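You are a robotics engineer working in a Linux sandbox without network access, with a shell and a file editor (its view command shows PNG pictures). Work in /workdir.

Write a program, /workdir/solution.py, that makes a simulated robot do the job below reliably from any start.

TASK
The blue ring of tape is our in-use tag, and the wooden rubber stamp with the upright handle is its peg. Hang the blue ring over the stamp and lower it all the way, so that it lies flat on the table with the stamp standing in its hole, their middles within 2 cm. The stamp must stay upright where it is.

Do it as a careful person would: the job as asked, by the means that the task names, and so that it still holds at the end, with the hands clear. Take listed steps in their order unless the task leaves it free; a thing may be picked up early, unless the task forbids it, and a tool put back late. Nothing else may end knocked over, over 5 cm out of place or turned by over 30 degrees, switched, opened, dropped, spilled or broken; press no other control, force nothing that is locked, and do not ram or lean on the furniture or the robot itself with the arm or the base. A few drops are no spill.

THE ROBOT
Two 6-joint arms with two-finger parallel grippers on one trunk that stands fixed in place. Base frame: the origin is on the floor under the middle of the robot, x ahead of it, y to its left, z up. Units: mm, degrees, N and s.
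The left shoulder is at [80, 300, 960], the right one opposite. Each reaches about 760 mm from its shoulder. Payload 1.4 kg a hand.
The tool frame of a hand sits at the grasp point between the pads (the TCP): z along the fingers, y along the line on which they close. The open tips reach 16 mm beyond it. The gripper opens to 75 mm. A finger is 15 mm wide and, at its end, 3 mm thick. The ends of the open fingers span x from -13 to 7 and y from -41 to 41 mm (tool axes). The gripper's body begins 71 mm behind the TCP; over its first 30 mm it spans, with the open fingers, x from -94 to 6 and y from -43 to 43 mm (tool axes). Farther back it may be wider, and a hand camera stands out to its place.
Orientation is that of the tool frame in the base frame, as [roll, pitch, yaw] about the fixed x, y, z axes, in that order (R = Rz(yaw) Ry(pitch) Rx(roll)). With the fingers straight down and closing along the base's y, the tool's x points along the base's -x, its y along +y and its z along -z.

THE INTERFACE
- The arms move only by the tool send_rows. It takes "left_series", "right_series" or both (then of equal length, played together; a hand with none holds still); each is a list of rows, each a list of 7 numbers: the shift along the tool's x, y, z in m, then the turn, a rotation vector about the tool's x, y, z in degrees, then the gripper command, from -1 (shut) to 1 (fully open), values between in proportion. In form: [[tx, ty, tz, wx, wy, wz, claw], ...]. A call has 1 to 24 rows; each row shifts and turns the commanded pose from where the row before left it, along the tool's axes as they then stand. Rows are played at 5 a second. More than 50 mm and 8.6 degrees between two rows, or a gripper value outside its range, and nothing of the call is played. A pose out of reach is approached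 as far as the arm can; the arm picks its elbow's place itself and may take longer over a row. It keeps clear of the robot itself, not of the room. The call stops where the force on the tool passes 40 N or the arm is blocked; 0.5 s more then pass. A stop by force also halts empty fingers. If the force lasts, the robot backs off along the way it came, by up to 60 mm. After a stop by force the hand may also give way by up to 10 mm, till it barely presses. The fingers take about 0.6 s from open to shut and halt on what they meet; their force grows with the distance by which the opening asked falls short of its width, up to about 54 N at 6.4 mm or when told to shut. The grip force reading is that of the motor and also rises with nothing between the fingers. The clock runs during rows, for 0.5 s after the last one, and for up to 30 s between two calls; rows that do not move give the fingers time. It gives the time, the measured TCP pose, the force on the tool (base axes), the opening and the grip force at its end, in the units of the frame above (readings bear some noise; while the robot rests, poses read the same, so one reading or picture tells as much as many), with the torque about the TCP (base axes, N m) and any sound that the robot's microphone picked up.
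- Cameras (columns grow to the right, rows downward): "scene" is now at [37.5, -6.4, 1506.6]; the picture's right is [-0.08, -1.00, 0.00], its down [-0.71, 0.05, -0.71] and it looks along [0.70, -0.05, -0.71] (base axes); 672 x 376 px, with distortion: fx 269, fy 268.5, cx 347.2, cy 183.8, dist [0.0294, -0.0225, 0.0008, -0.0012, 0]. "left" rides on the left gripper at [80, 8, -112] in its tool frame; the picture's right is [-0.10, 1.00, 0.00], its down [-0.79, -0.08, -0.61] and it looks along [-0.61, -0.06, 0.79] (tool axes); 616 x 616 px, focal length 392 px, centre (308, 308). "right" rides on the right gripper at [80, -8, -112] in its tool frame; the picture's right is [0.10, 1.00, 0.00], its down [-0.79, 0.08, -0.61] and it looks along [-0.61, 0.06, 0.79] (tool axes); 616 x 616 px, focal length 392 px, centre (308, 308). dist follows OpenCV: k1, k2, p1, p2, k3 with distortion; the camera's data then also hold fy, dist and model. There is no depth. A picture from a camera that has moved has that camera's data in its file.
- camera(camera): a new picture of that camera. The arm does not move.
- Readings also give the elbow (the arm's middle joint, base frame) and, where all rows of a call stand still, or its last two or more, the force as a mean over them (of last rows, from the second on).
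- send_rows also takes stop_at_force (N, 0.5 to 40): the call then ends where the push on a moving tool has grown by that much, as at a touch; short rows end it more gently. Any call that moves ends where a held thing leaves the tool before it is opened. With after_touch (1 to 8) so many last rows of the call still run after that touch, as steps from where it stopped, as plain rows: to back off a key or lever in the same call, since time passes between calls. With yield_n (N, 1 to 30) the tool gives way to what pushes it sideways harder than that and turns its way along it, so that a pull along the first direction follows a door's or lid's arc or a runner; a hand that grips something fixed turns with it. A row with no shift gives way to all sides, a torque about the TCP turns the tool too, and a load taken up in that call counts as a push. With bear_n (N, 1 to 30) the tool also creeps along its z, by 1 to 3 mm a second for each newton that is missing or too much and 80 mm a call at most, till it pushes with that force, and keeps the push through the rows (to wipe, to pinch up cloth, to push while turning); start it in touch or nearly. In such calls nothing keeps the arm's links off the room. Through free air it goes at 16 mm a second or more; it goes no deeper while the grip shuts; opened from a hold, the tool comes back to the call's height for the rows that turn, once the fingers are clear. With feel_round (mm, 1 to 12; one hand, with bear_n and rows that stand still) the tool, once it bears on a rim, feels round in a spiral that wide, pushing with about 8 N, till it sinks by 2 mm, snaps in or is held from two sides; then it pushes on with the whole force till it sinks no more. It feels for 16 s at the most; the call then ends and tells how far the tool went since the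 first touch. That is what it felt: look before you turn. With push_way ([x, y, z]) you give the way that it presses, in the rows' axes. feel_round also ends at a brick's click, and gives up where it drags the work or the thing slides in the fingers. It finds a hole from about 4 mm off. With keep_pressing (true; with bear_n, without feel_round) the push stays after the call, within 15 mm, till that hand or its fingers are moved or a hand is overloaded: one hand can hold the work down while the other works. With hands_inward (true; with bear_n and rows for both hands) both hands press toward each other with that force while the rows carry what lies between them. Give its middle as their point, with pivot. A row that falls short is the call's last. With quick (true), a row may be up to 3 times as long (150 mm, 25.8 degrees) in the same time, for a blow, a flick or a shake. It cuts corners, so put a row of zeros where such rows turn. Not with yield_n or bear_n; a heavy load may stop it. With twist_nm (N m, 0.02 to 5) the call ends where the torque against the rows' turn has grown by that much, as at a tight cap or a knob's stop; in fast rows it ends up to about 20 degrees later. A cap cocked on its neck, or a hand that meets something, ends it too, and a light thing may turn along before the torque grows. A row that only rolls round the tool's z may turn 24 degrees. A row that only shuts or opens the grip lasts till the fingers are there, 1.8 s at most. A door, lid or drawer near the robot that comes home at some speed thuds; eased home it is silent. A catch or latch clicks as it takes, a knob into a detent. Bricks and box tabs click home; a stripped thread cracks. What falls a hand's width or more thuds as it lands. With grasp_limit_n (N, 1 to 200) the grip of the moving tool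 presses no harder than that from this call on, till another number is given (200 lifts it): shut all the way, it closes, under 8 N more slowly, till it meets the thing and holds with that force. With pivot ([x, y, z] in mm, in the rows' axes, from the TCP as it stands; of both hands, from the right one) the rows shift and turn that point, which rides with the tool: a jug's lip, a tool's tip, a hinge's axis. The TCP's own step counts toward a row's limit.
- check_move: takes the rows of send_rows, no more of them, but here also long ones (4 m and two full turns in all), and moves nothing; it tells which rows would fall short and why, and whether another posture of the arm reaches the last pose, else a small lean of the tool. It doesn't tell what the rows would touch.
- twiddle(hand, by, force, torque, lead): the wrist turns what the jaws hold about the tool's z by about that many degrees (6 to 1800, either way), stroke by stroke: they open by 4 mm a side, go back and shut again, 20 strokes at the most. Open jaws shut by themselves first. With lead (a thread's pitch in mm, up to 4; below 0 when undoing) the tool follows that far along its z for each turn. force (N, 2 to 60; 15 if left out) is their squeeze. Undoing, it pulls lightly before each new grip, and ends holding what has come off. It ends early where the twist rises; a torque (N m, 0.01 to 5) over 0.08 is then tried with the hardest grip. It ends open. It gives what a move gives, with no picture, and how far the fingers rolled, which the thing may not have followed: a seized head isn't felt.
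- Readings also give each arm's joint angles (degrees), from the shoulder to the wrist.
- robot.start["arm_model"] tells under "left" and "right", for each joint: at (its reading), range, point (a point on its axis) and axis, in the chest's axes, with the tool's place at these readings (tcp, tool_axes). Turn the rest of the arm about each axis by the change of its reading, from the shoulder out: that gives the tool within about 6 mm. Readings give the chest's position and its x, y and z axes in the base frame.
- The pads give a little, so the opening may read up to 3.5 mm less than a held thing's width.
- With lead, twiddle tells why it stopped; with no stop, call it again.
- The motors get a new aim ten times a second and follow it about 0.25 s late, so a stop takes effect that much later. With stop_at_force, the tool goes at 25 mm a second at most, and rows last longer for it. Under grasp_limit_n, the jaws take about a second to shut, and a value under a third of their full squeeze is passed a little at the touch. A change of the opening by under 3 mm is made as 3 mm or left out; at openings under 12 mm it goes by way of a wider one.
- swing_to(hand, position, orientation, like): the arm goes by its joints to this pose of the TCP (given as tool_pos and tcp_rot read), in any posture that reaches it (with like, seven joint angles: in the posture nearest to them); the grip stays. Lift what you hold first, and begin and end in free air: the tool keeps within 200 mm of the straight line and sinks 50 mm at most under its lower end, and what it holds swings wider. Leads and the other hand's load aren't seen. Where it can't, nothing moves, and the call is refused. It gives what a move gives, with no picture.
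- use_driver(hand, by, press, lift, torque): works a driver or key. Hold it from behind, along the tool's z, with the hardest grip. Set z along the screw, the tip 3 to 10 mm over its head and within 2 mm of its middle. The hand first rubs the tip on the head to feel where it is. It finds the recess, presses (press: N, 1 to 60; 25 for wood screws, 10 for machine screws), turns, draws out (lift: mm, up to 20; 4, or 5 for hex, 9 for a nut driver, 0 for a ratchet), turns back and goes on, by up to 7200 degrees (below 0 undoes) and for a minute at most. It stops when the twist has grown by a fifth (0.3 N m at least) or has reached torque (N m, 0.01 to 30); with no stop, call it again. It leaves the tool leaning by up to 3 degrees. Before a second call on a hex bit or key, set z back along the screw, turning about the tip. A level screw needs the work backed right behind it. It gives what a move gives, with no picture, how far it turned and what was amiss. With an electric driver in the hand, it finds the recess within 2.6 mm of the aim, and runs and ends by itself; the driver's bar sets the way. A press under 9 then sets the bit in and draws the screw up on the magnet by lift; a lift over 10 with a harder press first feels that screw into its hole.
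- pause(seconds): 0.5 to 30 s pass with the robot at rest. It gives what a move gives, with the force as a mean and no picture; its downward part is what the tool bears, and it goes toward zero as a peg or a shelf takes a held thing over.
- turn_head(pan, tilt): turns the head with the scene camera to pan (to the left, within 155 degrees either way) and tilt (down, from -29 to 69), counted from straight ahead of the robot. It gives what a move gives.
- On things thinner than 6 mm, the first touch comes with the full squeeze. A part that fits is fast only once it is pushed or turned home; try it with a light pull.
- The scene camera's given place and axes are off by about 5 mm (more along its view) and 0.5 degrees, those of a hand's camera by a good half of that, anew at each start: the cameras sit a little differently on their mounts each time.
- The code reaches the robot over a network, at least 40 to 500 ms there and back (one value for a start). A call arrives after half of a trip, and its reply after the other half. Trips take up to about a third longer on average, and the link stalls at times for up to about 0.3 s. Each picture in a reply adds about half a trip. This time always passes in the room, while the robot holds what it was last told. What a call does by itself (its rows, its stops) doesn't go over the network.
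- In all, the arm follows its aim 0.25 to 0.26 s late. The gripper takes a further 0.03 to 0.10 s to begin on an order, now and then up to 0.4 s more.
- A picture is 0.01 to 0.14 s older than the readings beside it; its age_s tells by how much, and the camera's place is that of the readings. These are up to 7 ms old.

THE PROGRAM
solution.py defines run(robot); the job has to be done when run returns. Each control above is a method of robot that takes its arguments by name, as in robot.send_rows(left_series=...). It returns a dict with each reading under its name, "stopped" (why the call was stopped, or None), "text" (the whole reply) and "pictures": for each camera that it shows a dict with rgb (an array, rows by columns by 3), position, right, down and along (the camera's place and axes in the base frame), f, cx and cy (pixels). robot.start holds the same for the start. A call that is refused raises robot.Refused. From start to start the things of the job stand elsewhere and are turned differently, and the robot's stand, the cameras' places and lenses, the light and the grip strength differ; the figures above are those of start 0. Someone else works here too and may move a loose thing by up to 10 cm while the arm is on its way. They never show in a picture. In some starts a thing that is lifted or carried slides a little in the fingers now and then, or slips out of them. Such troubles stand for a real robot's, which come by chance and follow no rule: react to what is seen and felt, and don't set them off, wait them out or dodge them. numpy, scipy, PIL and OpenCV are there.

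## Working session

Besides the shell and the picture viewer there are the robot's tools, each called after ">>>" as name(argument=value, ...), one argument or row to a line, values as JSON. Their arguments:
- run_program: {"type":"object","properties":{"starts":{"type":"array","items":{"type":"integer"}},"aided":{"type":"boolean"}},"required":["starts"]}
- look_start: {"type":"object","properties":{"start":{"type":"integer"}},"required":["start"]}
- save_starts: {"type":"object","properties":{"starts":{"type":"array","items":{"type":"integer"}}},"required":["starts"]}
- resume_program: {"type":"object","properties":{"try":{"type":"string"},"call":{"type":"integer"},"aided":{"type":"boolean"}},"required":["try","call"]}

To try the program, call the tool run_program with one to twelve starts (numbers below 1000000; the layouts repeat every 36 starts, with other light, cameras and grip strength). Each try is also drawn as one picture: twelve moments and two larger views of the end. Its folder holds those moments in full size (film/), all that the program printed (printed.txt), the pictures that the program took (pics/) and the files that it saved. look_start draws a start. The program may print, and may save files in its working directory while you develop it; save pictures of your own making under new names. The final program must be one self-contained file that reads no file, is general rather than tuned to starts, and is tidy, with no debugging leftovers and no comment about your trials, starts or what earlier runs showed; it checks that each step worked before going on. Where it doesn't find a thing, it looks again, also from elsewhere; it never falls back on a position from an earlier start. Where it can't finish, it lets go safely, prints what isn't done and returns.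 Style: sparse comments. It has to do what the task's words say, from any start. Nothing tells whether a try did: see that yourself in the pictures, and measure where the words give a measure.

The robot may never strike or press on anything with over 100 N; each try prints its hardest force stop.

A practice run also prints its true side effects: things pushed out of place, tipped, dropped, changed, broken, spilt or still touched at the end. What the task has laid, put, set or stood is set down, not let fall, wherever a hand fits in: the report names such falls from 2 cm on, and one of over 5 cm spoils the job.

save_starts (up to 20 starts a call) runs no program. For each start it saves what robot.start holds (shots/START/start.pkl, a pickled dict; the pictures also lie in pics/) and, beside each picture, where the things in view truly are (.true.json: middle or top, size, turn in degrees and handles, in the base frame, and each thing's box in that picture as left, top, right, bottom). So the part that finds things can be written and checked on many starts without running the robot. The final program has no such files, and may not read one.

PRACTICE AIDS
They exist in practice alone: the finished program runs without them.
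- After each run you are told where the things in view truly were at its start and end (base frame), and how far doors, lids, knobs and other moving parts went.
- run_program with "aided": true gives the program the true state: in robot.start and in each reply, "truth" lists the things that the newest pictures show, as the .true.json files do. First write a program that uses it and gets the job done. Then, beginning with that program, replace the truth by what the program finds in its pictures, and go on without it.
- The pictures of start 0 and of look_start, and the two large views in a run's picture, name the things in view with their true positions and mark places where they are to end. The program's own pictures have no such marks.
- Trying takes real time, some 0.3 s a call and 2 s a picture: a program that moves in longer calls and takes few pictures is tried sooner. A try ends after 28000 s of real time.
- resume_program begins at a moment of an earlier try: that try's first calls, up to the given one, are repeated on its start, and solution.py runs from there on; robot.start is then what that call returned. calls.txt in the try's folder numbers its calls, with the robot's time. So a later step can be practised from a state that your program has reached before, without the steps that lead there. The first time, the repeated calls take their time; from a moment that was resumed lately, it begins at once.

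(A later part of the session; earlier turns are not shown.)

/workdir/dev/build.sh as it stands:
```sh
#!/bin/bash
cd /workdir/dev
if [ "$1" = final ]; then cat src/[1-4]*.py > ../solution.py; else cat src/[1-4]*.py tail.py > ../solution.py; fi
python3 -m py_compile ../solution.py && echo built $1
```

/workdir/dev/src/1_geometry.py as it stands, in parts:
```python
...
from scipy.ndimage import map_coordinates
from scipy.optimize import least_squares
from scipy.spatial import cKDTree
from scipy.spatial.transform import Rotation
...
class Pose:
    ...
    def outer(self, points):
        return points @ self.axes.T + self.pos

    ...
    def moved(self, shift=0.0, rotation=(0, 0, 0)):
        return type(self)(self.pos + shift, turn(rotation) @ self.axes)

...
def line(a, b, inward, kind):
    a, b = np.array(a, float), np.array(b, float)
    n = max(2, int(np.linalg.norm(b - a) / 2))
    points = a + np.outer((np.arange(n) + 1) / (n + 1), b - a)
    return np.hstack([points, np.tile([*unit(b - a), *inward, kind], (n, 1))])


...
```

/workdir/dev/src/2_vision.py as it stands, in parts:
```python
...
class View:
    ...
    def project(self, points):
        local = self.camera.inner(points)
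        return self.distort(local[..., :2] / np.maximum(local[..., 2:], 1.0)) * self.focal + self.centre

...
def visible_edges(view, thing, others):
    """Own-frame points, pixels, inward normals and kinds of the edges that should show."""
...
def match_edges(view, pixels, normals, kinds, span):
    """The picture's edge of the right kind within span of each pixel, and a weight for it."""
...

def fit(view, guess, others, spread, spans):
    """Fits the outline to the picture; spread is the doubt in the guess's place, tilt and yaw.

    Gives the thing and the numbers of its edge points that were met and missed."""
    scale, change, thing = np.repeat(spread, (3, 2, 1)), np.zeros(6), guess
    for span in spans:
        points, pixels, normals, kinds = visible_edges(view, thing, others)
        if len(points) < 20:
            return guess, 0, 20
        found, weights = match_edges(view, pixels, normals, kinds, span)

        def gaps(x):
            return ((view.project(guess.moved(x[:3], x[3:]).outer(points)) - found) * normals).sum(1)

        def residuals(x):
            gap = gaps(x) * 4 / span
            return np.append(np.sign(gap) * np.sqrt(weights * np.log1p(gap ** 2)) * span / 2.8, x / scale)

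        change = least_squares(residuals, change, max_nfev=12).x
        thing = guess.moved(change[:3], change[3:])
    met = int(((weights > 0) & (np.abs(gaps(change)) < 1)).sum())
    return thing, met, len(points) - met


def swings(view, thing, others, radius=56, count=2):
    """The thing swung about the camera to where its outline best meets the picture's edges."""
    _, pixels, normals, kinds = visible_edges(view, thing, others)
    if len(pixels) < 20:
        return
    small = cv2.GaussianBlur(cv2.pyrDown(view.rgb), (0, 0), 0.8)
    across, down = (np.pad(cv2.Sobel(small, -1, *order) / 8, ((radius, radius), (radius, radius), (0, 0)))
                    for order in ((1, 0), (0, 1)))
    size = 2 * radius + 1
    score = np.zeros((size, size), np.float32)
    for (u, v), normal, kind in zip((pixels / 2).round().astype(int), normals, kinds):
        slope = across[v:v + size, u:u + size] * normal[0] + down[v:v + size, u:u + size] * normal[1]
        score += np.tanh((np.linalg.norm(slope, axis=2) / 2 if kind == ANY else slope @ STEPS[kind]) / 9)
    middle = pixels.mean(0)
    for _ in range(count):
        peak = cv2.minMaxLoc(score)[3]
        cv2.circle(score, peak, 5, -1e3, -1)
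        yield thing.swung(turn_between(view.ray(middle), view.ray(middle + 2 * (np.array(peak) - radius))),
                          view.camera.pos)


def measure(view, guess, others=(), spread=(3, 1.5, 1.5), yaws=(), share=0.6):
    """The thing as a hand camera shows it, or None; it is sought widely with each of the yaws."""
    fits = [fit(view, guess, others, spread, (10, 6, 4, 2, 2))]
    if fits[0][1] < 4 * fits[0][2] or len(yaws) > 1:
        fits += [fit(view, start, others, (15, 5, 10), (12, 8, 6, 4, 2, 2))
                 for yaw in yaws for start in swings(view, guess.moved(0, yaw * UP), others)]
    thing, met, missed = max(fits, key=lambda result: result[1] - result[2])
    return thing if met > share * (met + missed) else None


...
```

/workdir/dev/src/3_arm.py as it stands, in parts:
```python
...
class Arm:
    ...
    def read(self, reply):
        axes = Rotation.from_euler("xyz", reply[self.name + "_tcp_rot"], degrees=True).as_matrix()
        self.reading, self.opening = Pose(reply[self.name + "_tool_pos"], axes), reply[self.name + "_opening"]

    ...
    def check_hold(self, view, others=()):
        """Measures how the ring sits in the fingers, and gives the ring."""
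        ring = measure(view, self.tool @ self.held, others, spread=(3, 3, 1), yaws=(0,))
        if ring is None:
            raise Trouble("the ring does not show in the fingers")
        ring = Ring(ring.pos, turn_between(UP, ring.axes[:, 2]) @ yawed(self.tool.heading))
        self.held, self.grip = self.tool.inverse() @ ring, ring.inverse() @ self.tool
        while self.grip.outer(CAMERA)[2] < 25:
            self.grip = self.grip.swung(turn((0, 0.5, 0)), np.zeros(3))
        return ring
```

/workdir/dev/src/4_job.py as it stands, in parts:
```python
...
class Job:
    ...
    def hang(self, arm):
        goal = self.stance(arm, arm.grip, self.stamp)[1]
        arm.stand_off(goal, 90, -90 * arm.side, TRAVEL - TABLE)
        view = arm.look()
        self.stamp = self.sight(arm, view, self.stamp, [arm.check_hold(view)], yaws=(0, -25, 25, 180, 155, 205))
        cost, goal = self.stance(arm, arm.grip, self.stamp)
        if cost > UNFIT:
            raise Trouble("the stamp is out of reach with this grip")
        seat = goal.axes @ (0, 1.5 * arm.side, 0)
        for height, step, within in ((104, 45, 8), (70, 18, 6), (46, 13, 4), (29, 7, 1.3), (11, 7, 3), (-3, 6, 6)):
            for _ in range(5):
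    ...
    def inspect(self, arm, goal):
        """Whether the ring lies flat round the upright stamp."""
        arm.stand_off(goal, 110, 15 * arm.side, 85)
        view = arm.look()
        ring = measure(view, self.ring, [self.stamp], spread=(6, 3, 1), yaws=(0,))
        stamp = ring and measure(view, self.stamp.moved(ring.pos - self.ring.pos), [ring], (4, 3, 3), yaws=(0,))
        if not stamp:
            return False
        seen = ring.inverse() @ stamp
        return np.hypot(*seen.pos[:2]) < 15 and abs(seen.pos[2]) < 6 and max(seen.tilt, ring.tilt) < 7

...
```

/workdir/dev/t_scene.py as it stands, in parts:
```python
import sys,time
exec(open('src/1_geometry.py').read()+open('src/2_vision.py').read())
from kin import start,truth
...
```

```bash
cd /workdir/runs/007_start0; sed 's/\[mask \[600.*//' printed.txt | cut -c1-210 | head -100
```

```text
>> survey 0
      1.8 l n6 at [ 289.7  251.9 1024.3] h-1 t38.0 bias [0.6 0.1 3.7] [-0.3 -0.8  0.3] sl4 o75.0 F [-0.3, 0.3, -2.9] 
      8.3 l n26 at [ 230.7  594.7 1027.7] h60 t0.6 bias [-0.7 -0.1  0.3] [ 0.5 -0.3 -0. ] sl171 o75.0 F [1.7, 2.3, 3.0] 
     10.1 r n6 at [ 290.9 -348.7 1023.3] h-0 t38.2 bias [-0.3  0.   4.7] [-0.3 -0.7 -0. ] sl3 o75.0 F [-0.2, -0.8, -2.0] 
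     14.3 r n18 at [ 231.3 -593.1 1027.2] h-59 t0.7 bias [-1.3 -1.2  0.8] [-0.4 -0.5 -0.7] sl171 o75.0 F [2.4, -1.8, 1.1] 
<< survey [ 574.7 -161.8  900. ] [578.6   3.7 900. ] -100 [mask [572.0, -164.0, 912.0] t0] [rubb [576.0, -1.0, 939.0] t0 y-90.0]
>> pick 14.3
     24.3 r n25 at [ 457.2 -195.8 1027.3] h15 t0.3 bias [1.6 3.  0.7] [-0.2 -0.2  0.4] sl128 o46.9 F [-2.5, -1.7, -2.2] 
 M1 blue ring  [ 568.9 -163.3  901.2] d[-5.9 -1.5  1.2] tilt [ 0. -1.] h-0 q0.99/324 0.0s [mask [572.0, -164.0, 912.0] t0] [rubb [576.0, -1.0, 939.0] t0 y-90.0]
     26.0 r n4 at [ 491.  -183.7 1000.3] h15 t1.1 bias [5.1 0.6 1.3] [ 0.2 -0.7  0.2] sl121 o46.9 F [-5.7, -1.8, -2.7] 
     27.4 r n4 at [ 531.6 -176.3  974.3] h15 t0.4 bias [5.2 0.8 0.6] [ 0.3 -0.5 -0. ] sl109 o46.9 F [-5.0, -0.2, -1.9] 
     28.9 r n4 at [ 570.6 -165.5  947.6] h15 t0.3 bias [ 3.5  0.4 -0.6] [ 0.  -0.3 -0. ] sl91 o46.9 F [-6.1, -1.6, 0.2] 
 M2 blue ring NONE [ 568.9 -166.   901.4] d[0. 0. 0.] tilt [0. 0.] h-0 q0.02/251 0.2s [mask [599.0, -208.0, 912.0] t0] [rubb [576.0, -1.0, 939.0] t0 y-90.0] 
Trying again: the blue ring is not where it was seen.
>> survey 28.9
     30.5 r n3 at [ 573.4 -165.2 1031.2] h15 t1.2 bias [ 0.7  0.1 -3.2] [-0.3  0.6 -0. ] sl46 o46.9 F [-8.1, -2.3, -4.5] 
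     37.8 r n29 at [ 231.5 -594.7 1026.9] h-60 t0.1 bias [-1.5  0.4  1.1] [ 0.  -0.1 -0.4] sl172 o46.9 F [-0.5, 1.8, -2.5] 
<< survey [ 601.4 -204.5  900. ] [578.6   3.7 900. ] -100 [mask [599.0, -208.0, 912.0] t0] [rubb [576.0, -1.0, 939.0] t0 y-90.0]
>> pick 37.8
     46.7 r n24 at [ 480.7 -228.8 1025.7] h9 t0.2 bias [2.6 3.4 2.3] [-0.  -0.2  0.5] sl118 o46.9 F [-4.3, -2.7, -3.1] 
 M3 blue ring  [ 595.9 -210.4  901.2] d[-5.5 -5.9  1.2] tilt [0.  0.1] h0 q0.99/324 0.1s [mask [599.0, -208.0, 912.0] t0] [rubb [576.0, -1.0, 939.0] t0 y-90.0]
     48.4 r n4 at [ 517.6 -219.9  999.7] h10 t0.3 bias [4.  0.8 1.7] [ 0.1 -0.4  0.3] sl109 o46.9 F [-6.8, -0.4, -2.1] 
     49.8 r n4 at [ 557.4 -215.5  972.9] h10 t0.3 bias [ 4.1 -0.   1.5] [ 0.2 -0.6  0.3] sl95 o46.9 F [-7.8, -1.4, -3.0] 
     51.2 r n4 at [ 596.4 -209.3  946.6] h10 t0.5 bias [ 3.7 -0.9  1.1] [-0.1 -0.2  0.2] sl77 o46.9 F [-8.2, -1.2, -2.7] 
 M4 blue ring  [ 595.6 -209.1  902.2] d[-0.4  1.1  1. ] tilt [-0.1 -0.1] h0 q0.99/252 0.0s [mask [599.0, -208.0, 912.0] t0] [rubb [576.0, -1.0, 939.0] t0 y-90.0] 
     52.3 r n1 at [ 600.8 -208.2  944.7] h10 t1.3 bias [-1.  -1.9 -8.1] [-0.3  0.8  0.2] sl82 o46.9 F [0.4, 0.1, 2.2] 
     53.4 r n2 at [ 595.1 -209.7  921.1] h10 t0.1 bias [-0.2 -1.4 -4.8] [-0.4  0.6  0.2] sl91 o46.9 F [-0.1, 0.0, 2.2] 
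     54.2 r n1 at [ 596.5 -209.5  915.4] h10 t0.3 bias [-1.  -1.  -6.9] [-0.5  0.8  0.1] sl94 o46.9 F [2.7, 1.3, 2.6] 
     55.0 r n1 at [ 595.5 -209.7  901.8] h10 t0.2 bias [-1.  -0.4 -6.5] [-0.5  0.6  0. ] sl98 o46.9 F [3.1, 1.5, 3.0] 
 M5 blue ring  [ 595.1 -209.   902.5] d[-0.4  0.1  0.3] tilt [-0.   0.1] h-1 q0.99/233 0.1s [mask [599.0, -208.0, 912.0] t0] [rubb [576.0, -1.0, 939.0] t0 y-90.0] 
     57.7 r n4 at [ 595.5 -210.1  901.2] h10 t0.1 bias [-1.1 -0.  -5.9] [-0.3  0.7  0.1] sl98 o17.6 F [0.9, 1.0, 2.7] 
     58.7 r n2 at [ 590.8 -209.9  903.2] h10 t1.6 bias [ 3.7 -0.2  7.1] [ 0.2 -0.7  0.1] sl92 o17.6 F [-9.1, -1.8, -2.6] 
     59.8 r n2 at [ 595.  -209.8  923.4] h10 t1.4 bias [ 4.3 -0.4 14.9] [ 0.1 -2.  -0.3] sl83 o16.9 F [0.8, 1.0, -2.3] 
     61.1 r n1 at [ 595.9 -210.1  928.3] h10 t0.7 bias [ 3.9 -0.4 17.8] [ 0.2 -2.6 -0.2] sl84 o16.8 F [3.6, 1.1, -1.9] 
 M6 blue ring  [ 595.1 -209.5  929. ] d[-0.3 -0.5 -0.5] tilt [-4.  -0.5] h-9 q0.76/208 0.2s [mask [599.0, -209.0, 938.0] t4] [rubb [576.0, -1.0, 939.0] t0 y-90.0] 
     62.8 r n3 at [ 595.6 -209.7 1016.1] h10 t5.0 bias [ 3.3 -0.2 11.9] [-0.1 -1.7 -0.2] sl41 o16.8 F [-3.8, -1.5, -3.5] 
<< pick right grip [ 2.4 45.3 21.2] [  0.1 -40.3  -0. ] skew [ 0.6  0.3 -0.6]
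>> hang 62.8
     65.2 r n8 at [ 575.3 -155.3 1023.9] h55 t1.0 bias [3.4 0.8 4.1] [ 0.3 -0.9  0.5] sl16 o16.8 F [-12.6, -1.3, -7.8] 
 M7 blue ring  [ 575.2 -154.  1023.8] d[-0.1  1.2 -0.1] tilt [0.9 0.4] h55 q0.93/208 0.1s [mask [578.0, -150.0, 1034.0] t1] [rubb [576.0, -1.0, 939.0] t0 y-90.0] 
 M8 stamp  [576.8  -5.8 900.9] d[-1.9 -9.5  0.9] tilt [0.1 0.5] h-92 q0.91/247 1.0s [mask [578.0, -150.0, 1034.0] t1] [rubb [576.0, -1.0, 939.0] t0 y-90.0] 
     67.9 r n4 at [ 576.3 -118.3 1021. ] h58 t0.7 bias [2.5 2.8 2.6] [ 0.  -0.8  0.3] sl11 o16.8 F [-5.4, -2.5, -4.5] 
     69.3 r n4 at [ 575.9  -80.  1015.9] h60 t0.1 bias [2.2 4.  2. ] [ 0.1 -0.5  0.3] sl4 o16.8 F [-7.5, -3.0, -6.1] 
     71.0 r n4 at [ 575.9  -40.5 1004.9] h62 t0.9 bias [1.9 3.2 8.3] [ 0.6 -1.4  0.1] sl3 o16.8 F [8.3, 4.3, 2.4] 
     72.4 r n4 at [ 576.1   -4.1 1008.5] h65 t4.3 bias [1.6 3.5 6.7] [ 0.5 -1.4  0.3] sl4 o16.8 F [2.5, 0.9, 0.8] 
 M9 blue ring  [ 576.3   -4.8 1008.4] d[ 0.2 -0.7 -0.1] tilt [-3.6 -2.2] h65 q0.93/209 0.1s [mask [579.0, -3.0, 1017.0] t4] [rubb [576.0, -1.0, 939.0] t0 y-90.0] 
 M10 stamp  [572.8  -2.6 903.7] d[-4.3  1.9  1.5] tilt [-0.1 -0.5] h-91 q0.89/114 0.2s [mask [579.0, -3.0, 1017.0] t4] [rubb [576.0, -1.0, 939.0] t0 y-90.0] 
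     73.9 r n2 at [574.3  -3.9 995.1] h65 t2.6 bias [1.  3.4 4.6] [ 0.2 -0.8  0.2] sl5 o16.8 F [7.2, 3.2, 1.8] 
     75.0 r n2 at [569.7  -4.4 977.2] h65 t0.3 bias [2.4 4.8 5. ] [ 0.5 -1.   0.4] sl4 o16.8 F [-10.4, -4.5, -3.0] 
 M11 blue ring  [570.1  -4.1 977.4] d[0.4 0.3 0.2] tilt [0.1 0.2] h65 q0.94/206 0.1s [mask [573.0, -2.0, 986.0] t0] [rubb [576.0, -1.0, 939.0] t0 y-90.0] 
 M12 stamp  [572.9  -3.5 903.5] d[ 0.4  0.1 -0.3] tilt [0.2 0.1] h-91 q0.92/132 0.1s [mask [573.0, -2.0, 986.0] t0] [rubb [576.0, -1.0, 939.0] t0 y-90.0] 
     76.2 r n1 at [570.3  -3.  957.2] h65 t1.4 bias [ 2.8  4.3 16. ] [ 1.2 -2.2  0.4] sl8 o16.7 F [7.6, 3.1, 1.7] 
     77.0 r n1 at [571.6  -2.8 957.5] h65 t0.4 bias [ 2.6  3.9 17.4] [ 1.5 -2.4  0.4] sl13 o16.7 F [9.7, 4.5, 2.1] 
     77.9 r n1 at [572.1  -2.8 949.9] h65 t0.3 bias [ 2.3  4.  17.2] [ 1.3 -2.2  0.4] sl18 o16.7 F [10.5, 5.4, 2.6] 
 M13 blue ring  [571.9  -3.3 949.3] d[-0.2 -0.5 -0.6] tilt [-0.2 -0.1] h65 q0.89/202 0.1s [mask [575.0, 0.0, 957.0] t0] [rubb [576.0, -1.0, 939.0] t0 y-90.0] 
 M14 stamp  [573.6  -3.8 904.9] d[ 0.5 -0.5  1.4] tilt [-0.4 -0.4] h-91 q0.95/115 0.1s [mask [575.0, 0.0, 957.0] t0] [rubb [576.0, -1.0, 939.0] t0 y-90.0] 
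     79.0 r n1 at [571.4  -3.6 944.1] h65 t0.4 bias [ 2.7  4.  17.3] [ 1.4 -2.3  0.4] sl21 o16.7 F [10.1, 5.0, 2.4] 
     80.0 r n1 at [572.6  -3.5 940.8] h65 t0.2 bias [ 1.9  3.9 15.7] [ 1.1 -2.   0.3] sl24 o16.7 F [10.9, 6.7, 0.9] 
     80.8 r n1 at [570.8  -2.6 934.2] h65 t0.2 bias [ 3.   2.9 15.6] [ 1.3 -1.9  0.2] sl26 o16.7 F [12.7, 6.6, 1.7] 
     81.8 r n1 at [571.1  -4.3 935.7] h65 t0.1 bias [ 3.8  3.5 14.1] [ 1.2 -1.8  0.2] sl26 o16.7 F [-3.2, -1.5, -3.2] 
     82.6 r n1 at [571.7  -3.8 937.1] h65 t0.3 bias [ 4.   3.7 11.3] [ 1.1 -1.6  0.2] sl25 o16.7 F [-4.1, -2.3, -3.0] 
     83.4 r n1 at [573.1  -3.7 937.4] h65 t0.6 bias [2.7 3.7 8. ] [ 0.9 -1.1  0.4] sl25 o16.7 F [1.2, 0.1, 0.0] 
     84.3 r n1 at [572.5  -3.6 938.4] h65 t0.3 bias [2.1 3.6 3.8] [ 0.7 -0.9  0.5] sl25 o16.7 F [6.0, 3.2, 2.0] 
 M15 blue ring  [572.4  -2.9 938.5] d[-0.1  0.7  0.2] tilt [-0.3 -0.3] h65 q0.92/173 0.1s [mask [575.0, 1.0, 947.0] t1] [rubb [576.0, -1.0, 939.0] t0 y-90.0] 
 M16 stamp  [573.6  -4.9 903.9] d[ 0.4 -0.6 -0.9] tilt [0.1 0.2] h-91 q0.95/91 0.1s [mask [575.0, 1.0, 947.0] t1] [rubb [576.0, -1.0, 939.0] t0 y-90.0] 
     85.5 r n1 at [571.6  -2.7 930.2] h65 t0.3 bias [2.9 3.2 6.4] [ 0.8 -1.1  0.5] sl27 o16.7 F [3.5, 2.3, 1.1] 
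     86.3 r n1 at [572.   -2.9 926.5] h65 t0.3 bias [3.2 2.6 6.9] [ 0.8 -1.1  0.5] sl28 o16.7 F [4.9, 2.3, 2.0] 
     87.3 r n1 at [571.5  -3.4 918. ] h65 t0.2 bias [ 4.   2.2 10.1] [ 0.8 -1.4  0.3] sl30 o16.7 F [5.0, 2.3, 0.1] 
     88.1 r n1 at [572.2  -3.8 917.9] h65 t0.1 bias [4.1 1.9 7.7] [ 0.7 -1.5  0.2] sl31 o16.7 F [2.9, 1.7, 0.3] 
 M17 blue ring  [572.3  -4.6 917.6] d[ 0.1 -0.7 -0.3] tilt [ 0.1 -0. ] h65 q0.91/186 0.1s [mask [574.0, 0.0, 926.0] t0] [rubb [576.0, -1.0, 939.0] t0 y-90.0] 
     89.2 r n1 at [572.8  -4.2 911.7] h65 t0.1 bias [3.7 1.7 8. ] [ 0.7 -1.4  0.3] sl34 o16.7 F [4.5, 3.2, 0.9] 
     90.1 r n1 at [573.6  -4.3 907.5] h65 t0.2 bias [2.4 1.8 6.9] [ 0.5 -1.2  0.3] sl36 o16.1 F [7.2, 3.6, 2.8] 
     91.0 r n1 at [573.1  -2.4 908.7] h65 t1.2 bias [ 1.6  0.  -0.9] [-0.1 -0.2  0.1] sl38 o15.8 F [-6.6, -2.6, 0.1] 
     91.9 r n1 at [573.4  -3.  908.6] h65 t1.1 bias [ 0.4 -1.1 -8.6] [-0.7  0.7  0. ] sl37 o15.8 F [-0.2, 0.8, 0.9] 
     92.8 r n1 at [573.7  -2.6 908. ] h65 t0.5 bias [ -1.   -2.6 -15.7] [-1.   1.1 -0. ] sl37 o15.8 F [2.7, 0.9, 5.2] 
     93.7 r n1 at [572.5  -4.5 909.2] h65 t0.6 bias [ 0.2 -0.8 -1.4] [-0.5  0.2 -0.1] sl31 o15.8 F [0.1, -0.4, -0.2] 
 M18 blue ring  [572.6  -3.1 904.9] d[ 0.1  1.4 -4.3] tilt [0.9 0.6] h62 q0.55/201 0.2s [mask [576.0, 2.0, 913.0] t1] [rubb [576.0, -1.0, 939.0] t0 y-90.0] 
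>> let_go 93.7
     96.5 r n4 at [572.   -1.7 905.2] h65 t1.1 bias [ 0.9 -2.2 -1.7] [-0.5  0.2 -0.2] sl31 o23.8 F [-0.1, -0.4, 0.7] 
     97.3 r n1 at [572.8  -3.2 915.4] h65 t1.0 bias [ 0.1 -0.7 -2. ] [-0.4  0.5  0.1] sl27 o23.8 F [-3.1, -1.5, -1.4] 
     98.2 r n1 at [572.6  -2.6 929.4] h65 t1.0 bias [-0.5  0.1 -6.2] [-0.4  0.7  0. ] sl22 o23.8 F [-9.7, -4.1, -2.5] 
     99.0 r n1 at [571.5  -1.8 932.7] h65 t1.2 bias [-0.1  0.2 -3.7] [-0.3  0.6 -0.1] sl19 o23.8 F [-7.2, -3.8, -2.5] 
    100.4 r n3 at [554.6  -3.4 947.9] h65 t2.0 bias [-3.4  0.6  6.5] [-0.1 -0.2  0.1] sl24 o23.8 F [12.8, 5.8, 3.3] 
    101.5 r n1 at [548.2  -4.8 955.2] h65 t2.0 bias [-0.2  2.5  9.3] [ 0.3 -0.9  0.1] sl25 o23.8 F [-7.6, -4.3, -5.1] 
<< hang skews [array([0., 0., 0.]), array([ 0.5,  0.5, -0.5])]
>> inspect 101.5
    103.2 r n5 at [518.3 -95.1 982.6] h65 t0.6 bias [-1.7 -2.4  4.6] [ 0.5 -0.2  0.1] sl72 o23.8 F [8.6, 3.3, 2.9] 
 M19 blue ring  [575.6  -5.2 901.7] d[ 3.  -2.1 -3.2] tilt [0.2 0.3] h65 q0.97/306 0.1s [mask [576.0, 2.0, 912.0] t0] [rubb [576.0, -1.0, 939.0] t0 y-90.0] 
 M20 stamp  [576.3  -7.9 901.8] d[-0.4 -1.1  1. ] tilt [-0.   0.2] h-91 q0.98/161 0.0s [mask [576.0, 2.0, 912.0] t0] [rubb [576.0, -1.0, 939.0] t0 y-90.0] 
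<< inspect True
    104.5 r n2 at [ 515.6  -97.8 1031.5] h65 t0.8 bias [ 1.   0.3 -3.5] [0.1 0.8 0.2] sl46 o23.8 F [-8.9, -1.3, -5.0] 
    112.0 r n31 at [ 234.2 -595.8 1026.2] h-59 t0.2 bias [-4.2  1.6  1.8] [-0.1 -0.1 -0.7] sl153 o23.8 F [2.5, -4.4, 3.6] 
Done: the ring lies flat round the stamp.
```

```bash
cd /workdir/dev; cat > mm.py <<'E'
import sys,cv2,numpy as np
d=sys.argv[1]; I=[]
for n in sys.argv[2:]:
    im=cv2.imread(f'/workdir/runs/{d}/m{int(n):02d}.jpg'); im=cv2.resize(im,(640,640),interpolation=cv2.INTER_AREA); cv2.putText(im,n,(5,620),0,0.8,(0,0,255),2); I.append(im)
while len(I)%3 and len(I)>3: I.append(I[0]*0)
cv2.imwrite('/workdir/view/a.png',np.vstack([np.hstack(I[i:i+3]) for i in range(0,len(I),3)]))
E
python3 mm.py 007_start0 5 6 8 17 18 20
```

```text
(no output)
```

View /workdir/view/a.png

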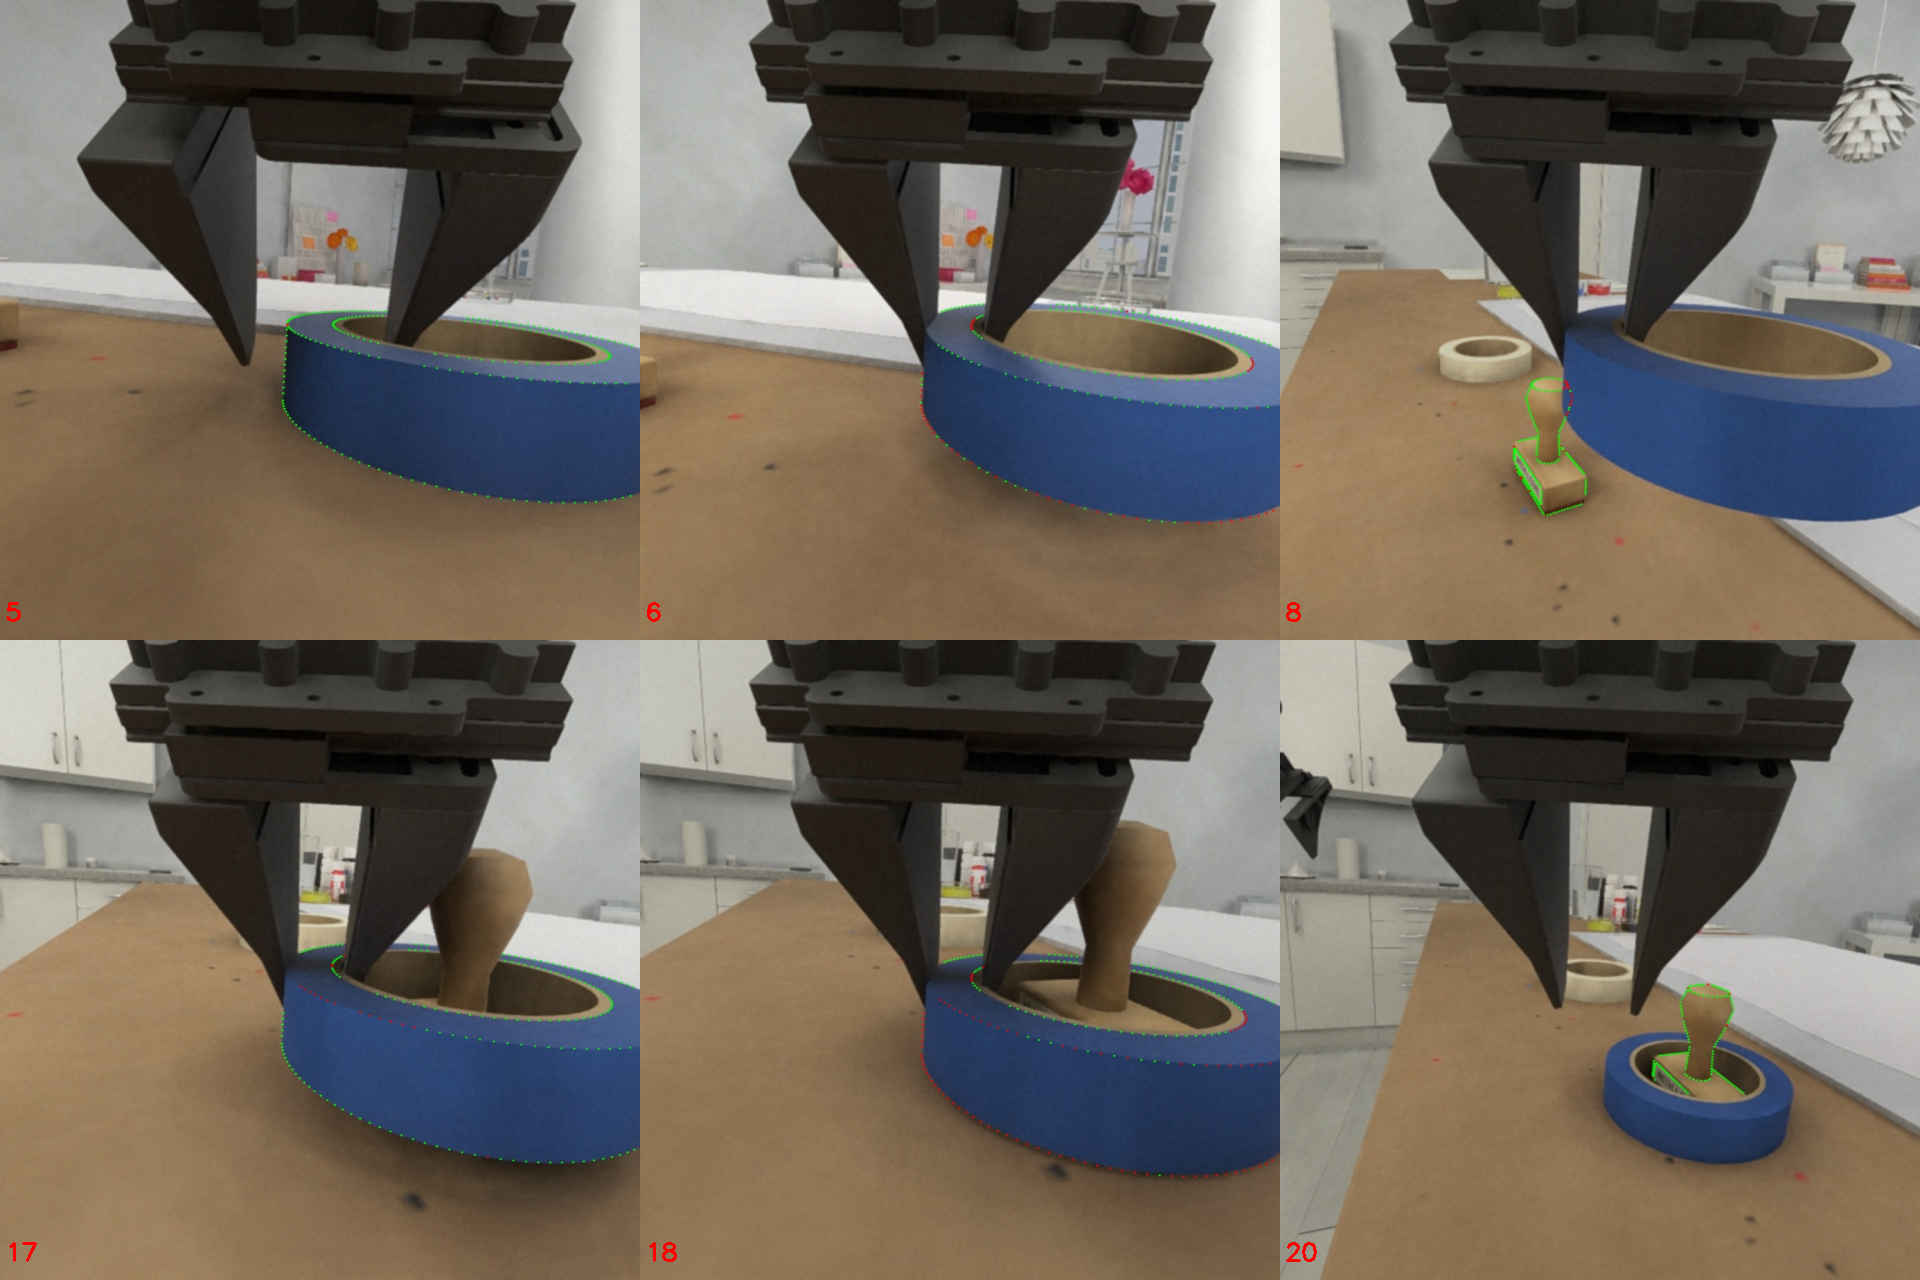

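```bash
cd /workdir/dev; python3 - <<'E'
s=open('src/2_vision.py').read()
a=s.index('def fit('); b=s.index('def swings(')
s=s[:a]+'''def fit(view, guess, others, spread, spans):
    """Fits the outline to the picture; spread is the doubt in the guess's place, tilt and yaw.

    Gives the thing and the numbers of its edge points that were met and missed."""
    trust, change, thing = np.repeat(spread, (3, 2, 1)) ** -2.0, np.zeros(6), guess
    for span in spans:
        own, pixels, normals, kinds = visible_edges(view, thing, others)
        if len(own) < 20:
            return guess, 0, 20
        found, weights = match_edges(view, pixels, normals, kinds, span)
        for _ in range(5):
            points = thing.outer(own)
            gaps, *nudged = (((view.project(points + step) - found) * normals).sum(1) for step in (0, *np.eye(3)))
            slopes = np.stack(nudged, 1) - gaps[:, None]
            slopes = np.hstack([slopes, np.radians(np.cross(points - thing.pos, slopes))])
            weighted = slopes.T * 2 * weights / (1 + (4 * gaps / span) ** 2)
            change -= np.linalg.solve(weighted @ slopes + np.diag(trust), weighted @ gaps + trust * change)
            thing = guess.moved(change[:3], change[3:])
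    met = int(((weights > 0) & (np.abs(gaps) < 1)).sum())
    return thing, met, len(own) - met


'''+s[b:]
open('src/2_vision.py','w').write(s)
s=open('src/1_geometry.py').read().replace('from scipy.optimize import least_squares\n','')
open('src/1_geometry.py','w').write(s)
E
cat > replay.py <<'E'
import sys,time,glob,pickle
exec(''.join(open(f).read() for f in sorted(glob.glob('/workdir/dev/src/[1-4]*.py'))))
np.set_printoptions(precision=1,suppress=True,linewidth=200)
def load(f):
    v,g,o,a,kw=pickle.load(open(f,'rb')); mk=lambda t:globals()[t[0]](t[1],t[2])
    view=View.__new__(View); view.__dict__.update(v); view.rgb=view.rgb.astype(np.float32); view.camera=mk(v['camera'])
    return view,mk(g),[mk(t) for t in o],a,kw
def quality(view,th,others):
    _,uv,n,k=visible_edges(view,th,others)
    if not len(uv): return 0,0
    m,w=match_edges(view,uv,n,k,2); ok=(w>0)&(np.linalg.norm(m-uv,axis=1)<1); return round(ok.mean(),2),len(uv)
if __name__=='__main__':
  for f in sorted(glob.glob(f'/workdir/runs/{sys.argv[1]}/m*.pkl')):
    if sys.argv[2:] and str(int(f[-6:-4])) not in sys.argv[2:]: continue
    view,g,o,a,kw=load(f); t0=time.time(); r=measure(view,g,o,*a,**kw); th=r or g
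    print(f[-7:-4],g.NAME,'NONE' if r is None else '',th.pos,'d',th.pos-g.pos,np.degrees(th.axes[:2,2]),round(th.heading),quality(view,th,o),round(time.time()-t0,2))
E
python3 replay.py 007_start0
```

```text
m01 blue ring  [ 568.9 -163.3  901.2] d [-5.9 -1.5  1.2] [ 0. -1.] 0 (np.float64(0.99), 324) 0.02
m02 blue ring NONE [ 568.9 -166.   901.4] d [0. 0. 0.] [0. 0.] 0 (np.float64(0.02), 251) 0.08
m03 blue ring  [ 595.9 -210.4  901.2] d [-5.5 -5.9  1.2] [0.  0.1] 0 (np.float64(0.99), 324) 0.02
m04 blue ring  [ 595.6 -209.1  902.2] d [-0.4  1.1  1. ] [-0.1 -0. ] 0 (np.float64(0.99), 252) 0.02
m05 blue ring  [ 595.2 -209.   902.5] d [-0.3  0.1  0.3] [-0.   0.1] -1 (np.float64(0.99), 233) 0.02
m06 blue ring  [ 595.  -209.5  929. ] d [-0.5 -0.5 -0.5] [-4.  -0.5] -5 (np.float64(0.69), 210) 0.08
m07 blue ring  [ 575.2 -154.  1023.8] d [-0.1  1.2 -0.1] [0.9 0.4] 55 (np.float64(0.93), 208) 0.02
m08 stamp  [576.8  -5.8 900.9] d [-1.9 -9.5  0.9] [0.1 0.5] -92 (np.float64(0.91), 247) 0.56
m09 blue ring  [ 576.3   -4.8 1008.4] d [ 0.2 -0.7 -0.1] [-3.6 -2.2] 64 (np.float64(0.94), 208) 0.02
m10 stamp  [572.8  -2.6 903.7] d [-4.3  1.9  1.5] [-0.1 -0.5] -91 (np.float64(0.89), 114) 0.1
m11 blue ring  [570.1  -4.1 977.4] d [0.4 0.3 0.2] [0.1 0.2] 64 (np.float64(0.94), 206) 0.02
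m12 stamp  [572.9  -3.5 903.5] d [ 0.4  0.1 -0.3] [0.2 0.1] -91 (np.float64(0.92), 132) 0.02
m13 blue ring  [571.9  -3.3 949.3] d [-0.2 -0.5 -0.6] [-0.2 -0.1] 65 (np.float64(0.88), 202) 0.02
m14 stamp  [573.6  -3.8 904.9] d [ 0.5 -0.5  1.4] [-0.4 -0.4] -91 (np.float64(0.95), 115) 0.02
m15 blue ring  [572.4  -2.9 938.5] d [-0.1  0.7  0.2] [-0.3 -0.3] 65 (np.float64(0.91), 173) 0.02
m16 stamp  [573.6  -4.9 903.9] d [ 0.4 -0.6 -0.9] [0.1 0.2] -91 (np.float64(0.95), 91) 0.02
m17 blue ring  [572.3  -4.6 917.6] d [ 0.1 -0.8 -0.3] [ 0.1 -0.1] 65 (np.float64(0.91), 186) 0.02
m18 blue ring  [572.5  -3.1 904.9] d [ 0.   1.4 -4.3] [0.9 0.6] 65 (np.float64(0.52), 200) 0.09
m19 blue ring  [575.6  -5.2 901.7] d [ 3.  -2.1 -3.2] [0.2 0.3] 65 (np.float64(0.97), 306) 0.03
m20 stamp  [576.3  -7.9 901.8] d [-0.4 -1.1  1. ] [-0.   0.2] -91 (np.float64(0.98), 161) 0.03
```

```bash
cd /workdir/dev; cat > zoom.py <<'E'
from replay import *
I=[]
for n in sys.argv[2:]:
    view,g,o,a,kw=load(f'/workdir/runs/{sys.argv[1]}/m{int(n):02d}.pkl'); th=measure(view,g,o,*a,**kw) or g
    _,uv,nn,k=visible_edges(view,th,o); m,w=match_edges(view,uv,nn,k,5)
    lo=np.maximum(uv.min(0)-15,0).astype(int); hi=(uv.max(0)+15).astype(int); Z=min(900/(hi-lo)[0],620/(hi-lo)[1])
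    im=cv2.resize((255*(view.rgb[lo[1]:hi[1],lo[0]:hi[0],::-1]/255)**.75).astype(np.uint8),None,fx=Z,fy=Z,interpolation=cv2.INTER_CUBIC)
    P=lambda p:tuple(int(v) for v in ((p-lo+.5)*Z-.5)*16)
    for p,q,ww in zip(uv,m,w):
        cv2.circle(im,P(p),20,(0,255,0) if ww>0 and np.linalg.norm(p-q)<1 else (0,0,255),-1,cv2.LINE_AA,4)
        cv2.line(im,P(p),P(p+(q-p)*3),(0,255,255),1,cv2.LINE_AA,4)
    im=im[::-1,::-1]; I.append(cv2.copyMakeBorder(im,0,640-im.shape[0],0,920-im.shape[1],0))
if len(I)%2: I.append(I[0]*0)
cv2.imwrite('/workdir/view/a.png',np.vstack([np.hstack(I[i:i+2]) for i in range(0,len(I),2)]))
E
python3 zoom.py 007_start0 6 7 17 18
```

```text
(no output)
```

View /workdir/view/a.png

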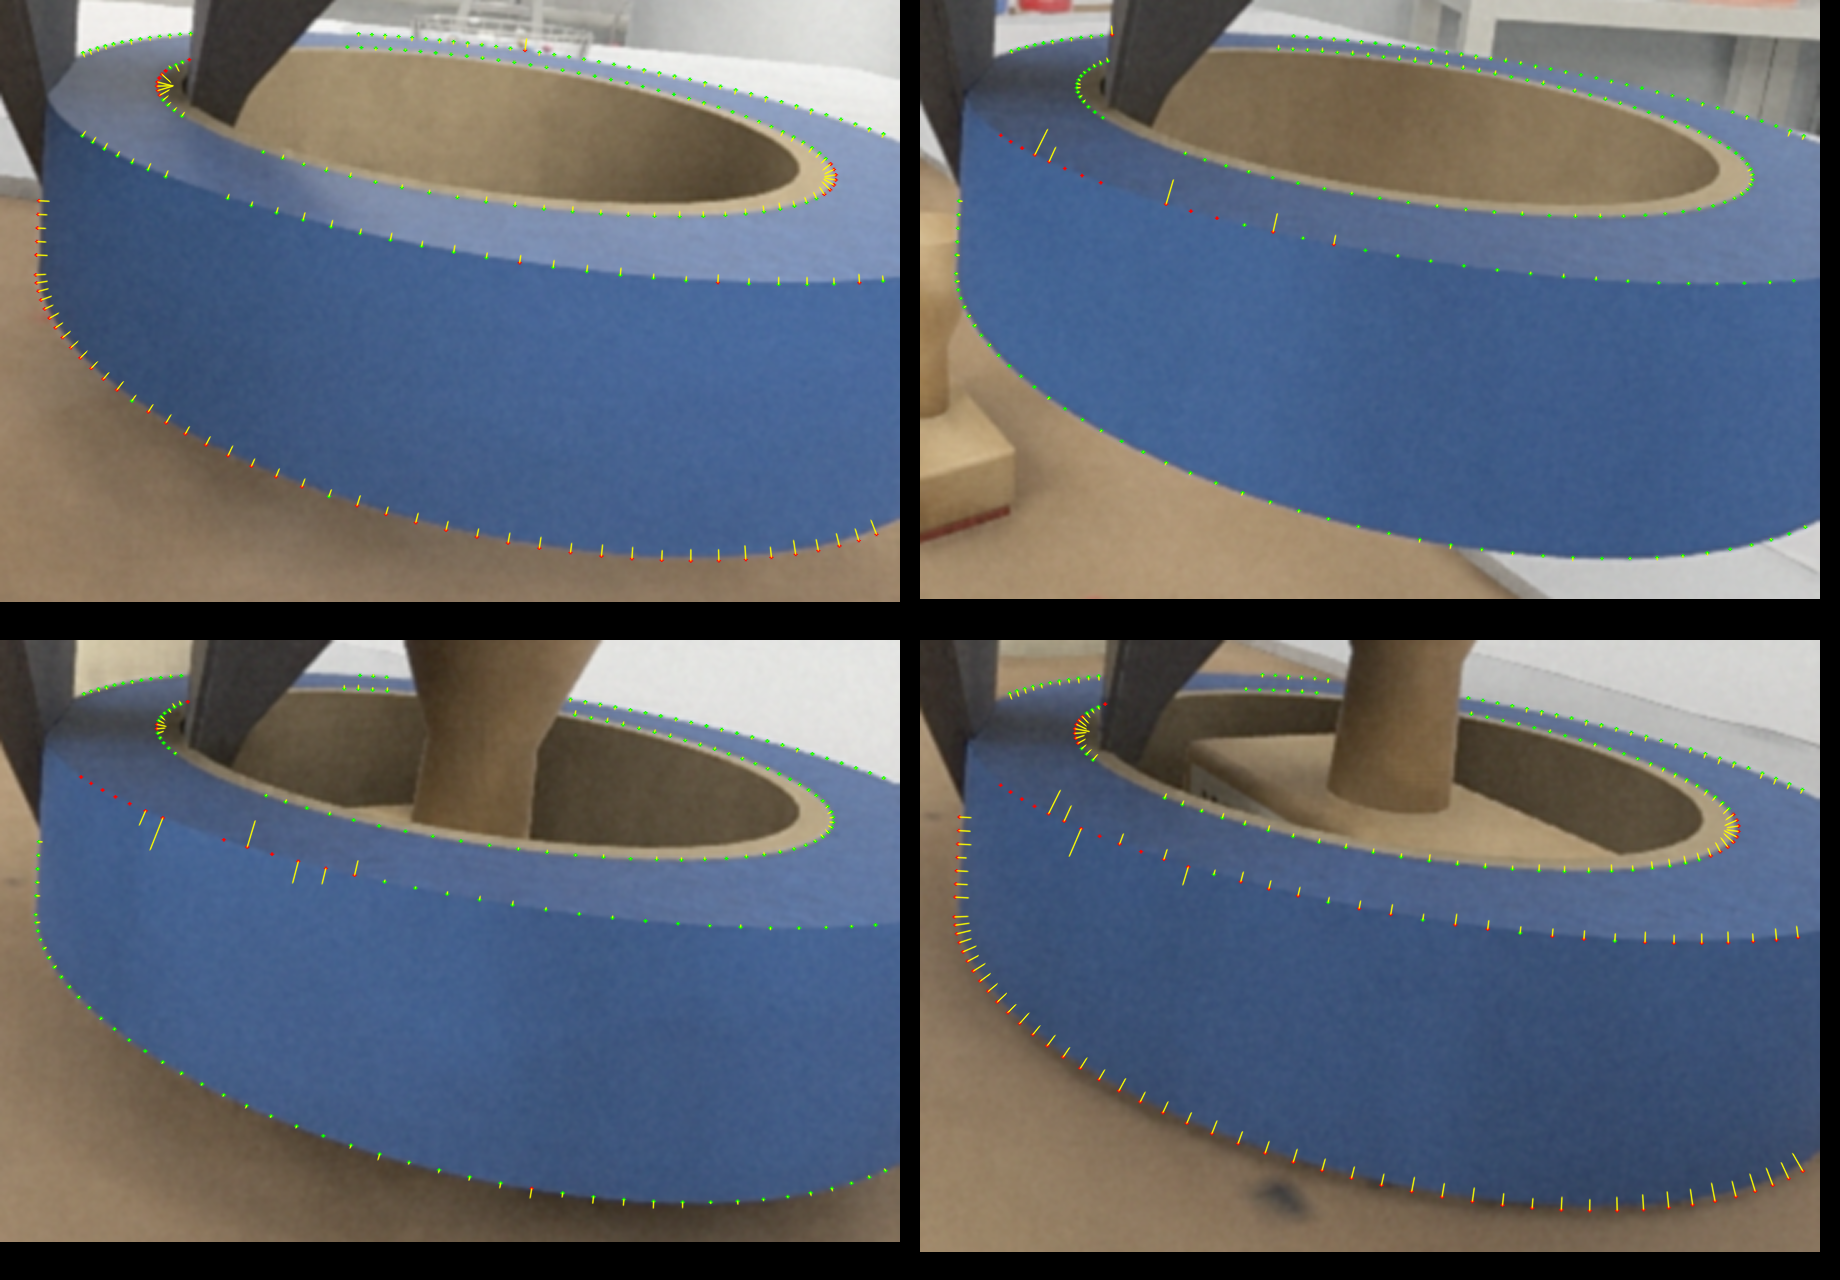

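```bash
cd /workdir/dev; python3 - <<'E'
s=open('src/2_vision.py').read()
s=s.replace('''spread is the doubt in the guess's place, tilt and yaw.''','''spread is the doubt in the guess's place and angles.''')
s=s.replace('''    trust, change, thing = np.repeat(spread, (3, 2, 1)) ** -2.0, np.zeros(6), guess
''','''    trust, change, thing = np.repeat(spread, 3) ** -2.0, np.zeros(6), guess
    trust[5] = 1e6 if isinstance(guess, Ring) else trust[5] / 2
''')
s=s.replace('spread=(3, 1.5, 1.5)','spread=(3, 1.5)').replace('(15, 5, 10)','(15, 6)')
open('src/2_vision.py','w').write(s)
s=open('src/3_arm.py').read().replace('spread=(3, 3, 1)','spread=(3, 3)');open('src/3_arm.py','w').write(s)
s=open('src/4_job.py').read().replace('spread=(6, 3, 1)','spread=(6, 3)').replace('(4, 3, 3)','(4, 3)').replace('-90 * arm.side','-105 * arm.side');open('src/4_job.py','w').write(s)
s=open('replay.py').read().replace("    return view,mk(g),[mk(t) for t in o],a,kw","    if 'spread' in kw: kw['spread']=kw['spread'][:2]\n    return view,mk(g),[mk(t) for t in o],[x[:2] for x in a[:1]],kw");open('replay.py','w').write(s)
E
python3 replay.py 007_start0; ./build.sh
```

```text
m01 blue ring  [ 568.9 -163.3  901.2] d [-5.9 -1.5  1.2] [ 0. -1.] 0 (np.float64(0.99), 324) 0.02
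m02 blue ring NONE [ 568.9 -166.   901.4] d [0. 0. 0.] [0. 0.] 0 (np.float64(0.02), 251) 0.08
m03 blue ring  [ 595.9 -210.4  901.2] d [-5.5 -5.9  1.2] [0.  0.1] 0 (np.float64(0.99), 324) 0.02
m04 blue ring  [ 595.6 -209.1  902.2] d [-0.4  1.1  1. ] [-0.1 -0.1] 0 (np.float64(0.99), 252) 0.02
m05 blue ring  [ 595.1 -209.   902.5] d [-0.3  0.1  0.3] [-0.   0.1] 0 (np.float64(1.0), 236) 0.02
m06 blue ring  [ 595.8 -209.6  928.9] d [ 0.3 -0.5 -0.6] [-3.9 -0.5] -2 (np.float64(0.98), 210) 0.07
m07 blue ring  [ 575.2 -154.  1023.8] d [-0.1  1.2 -0.1] [0.9 0.4] 55 (np.float64(0.93), 208) 0.02
m08 stamp  [576.8  -5.7 900.9] d [-1.9 -9.4  0.9] [0.1 0.5] -91 (np.float64(0.91), 247) 0.54
m09 blue ring  [ 576.3   -4.8 1008.4] d [ 0.2 -0.7 -0.1] [-3.6 -2.2] 65 (np.float64(0.93), 209) 0.02
m10 stamp  [572.8  -2.6 903.7] d [-4.3  1.9  1.5] [-0.1 -0.5] -91 (np.float64(0.89), 114) 0.09
m11 blue ring  [570.1  -4.1 977.4] d [0.4 0.3 0.2] [0.1 0.2] 65 (np.float64(0.94), 206) 0.02
m12 stamp  [572.9  -3.5 903.5] d [ 0.4  0.1 -0.3] [0.2 0.1] -91 (np.float64(0.92), 132) 0.02
m13 blue ring  [571.9  -3.3 949.3] d [-0.2 -0.5 -0.6] [-0.2 -0.1] 65 (np.float64(0.89), 202) 0.02
m14 stamp  [573.6  -3.8 904.9] d [ 0.5 -0.5  1.4] [-0.4 -0.4] -91 (np.float64(0.95), 115) 0.02
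m15 blue ring  [572.4  -2.9 938.5] d [-0.1  0.7  0.2] [-0.3 -0.3] 65 (np.float64(0.92), 173) 0.02
m16 stamp  [573.6  -4.9 903.9] d [ 0.4 -0.6 -0.9] [0.1 0.2] -91 (np.float64(0.95), 92) 0.02
m17 blue ring  [572.3  -4.6 917.6] d [ 0.1 -0.7 -0.3] [ 0.1 -0. ] 65 (np.float64(0.91), 186) 0.02
m18 blue ring  [573.2  -2.4 904.6] d [ 0.7  2.1 -4.6] [0.9 0.7] 65 (np.float64(0.95), 198) 0.08
m19 blue ring  [575.6  -5.2 901.7] d [ 3.  -2.1 -3.2] [0.2 0.3] 65 (np.float64(0.97), 306) 0.02
m20 stamp  [576.3  -7.9 901.8] d [-0.4 -1.1  1. ] [-0.   0.2] -91 (np.float64(0.98), 161) 0.02
built
```

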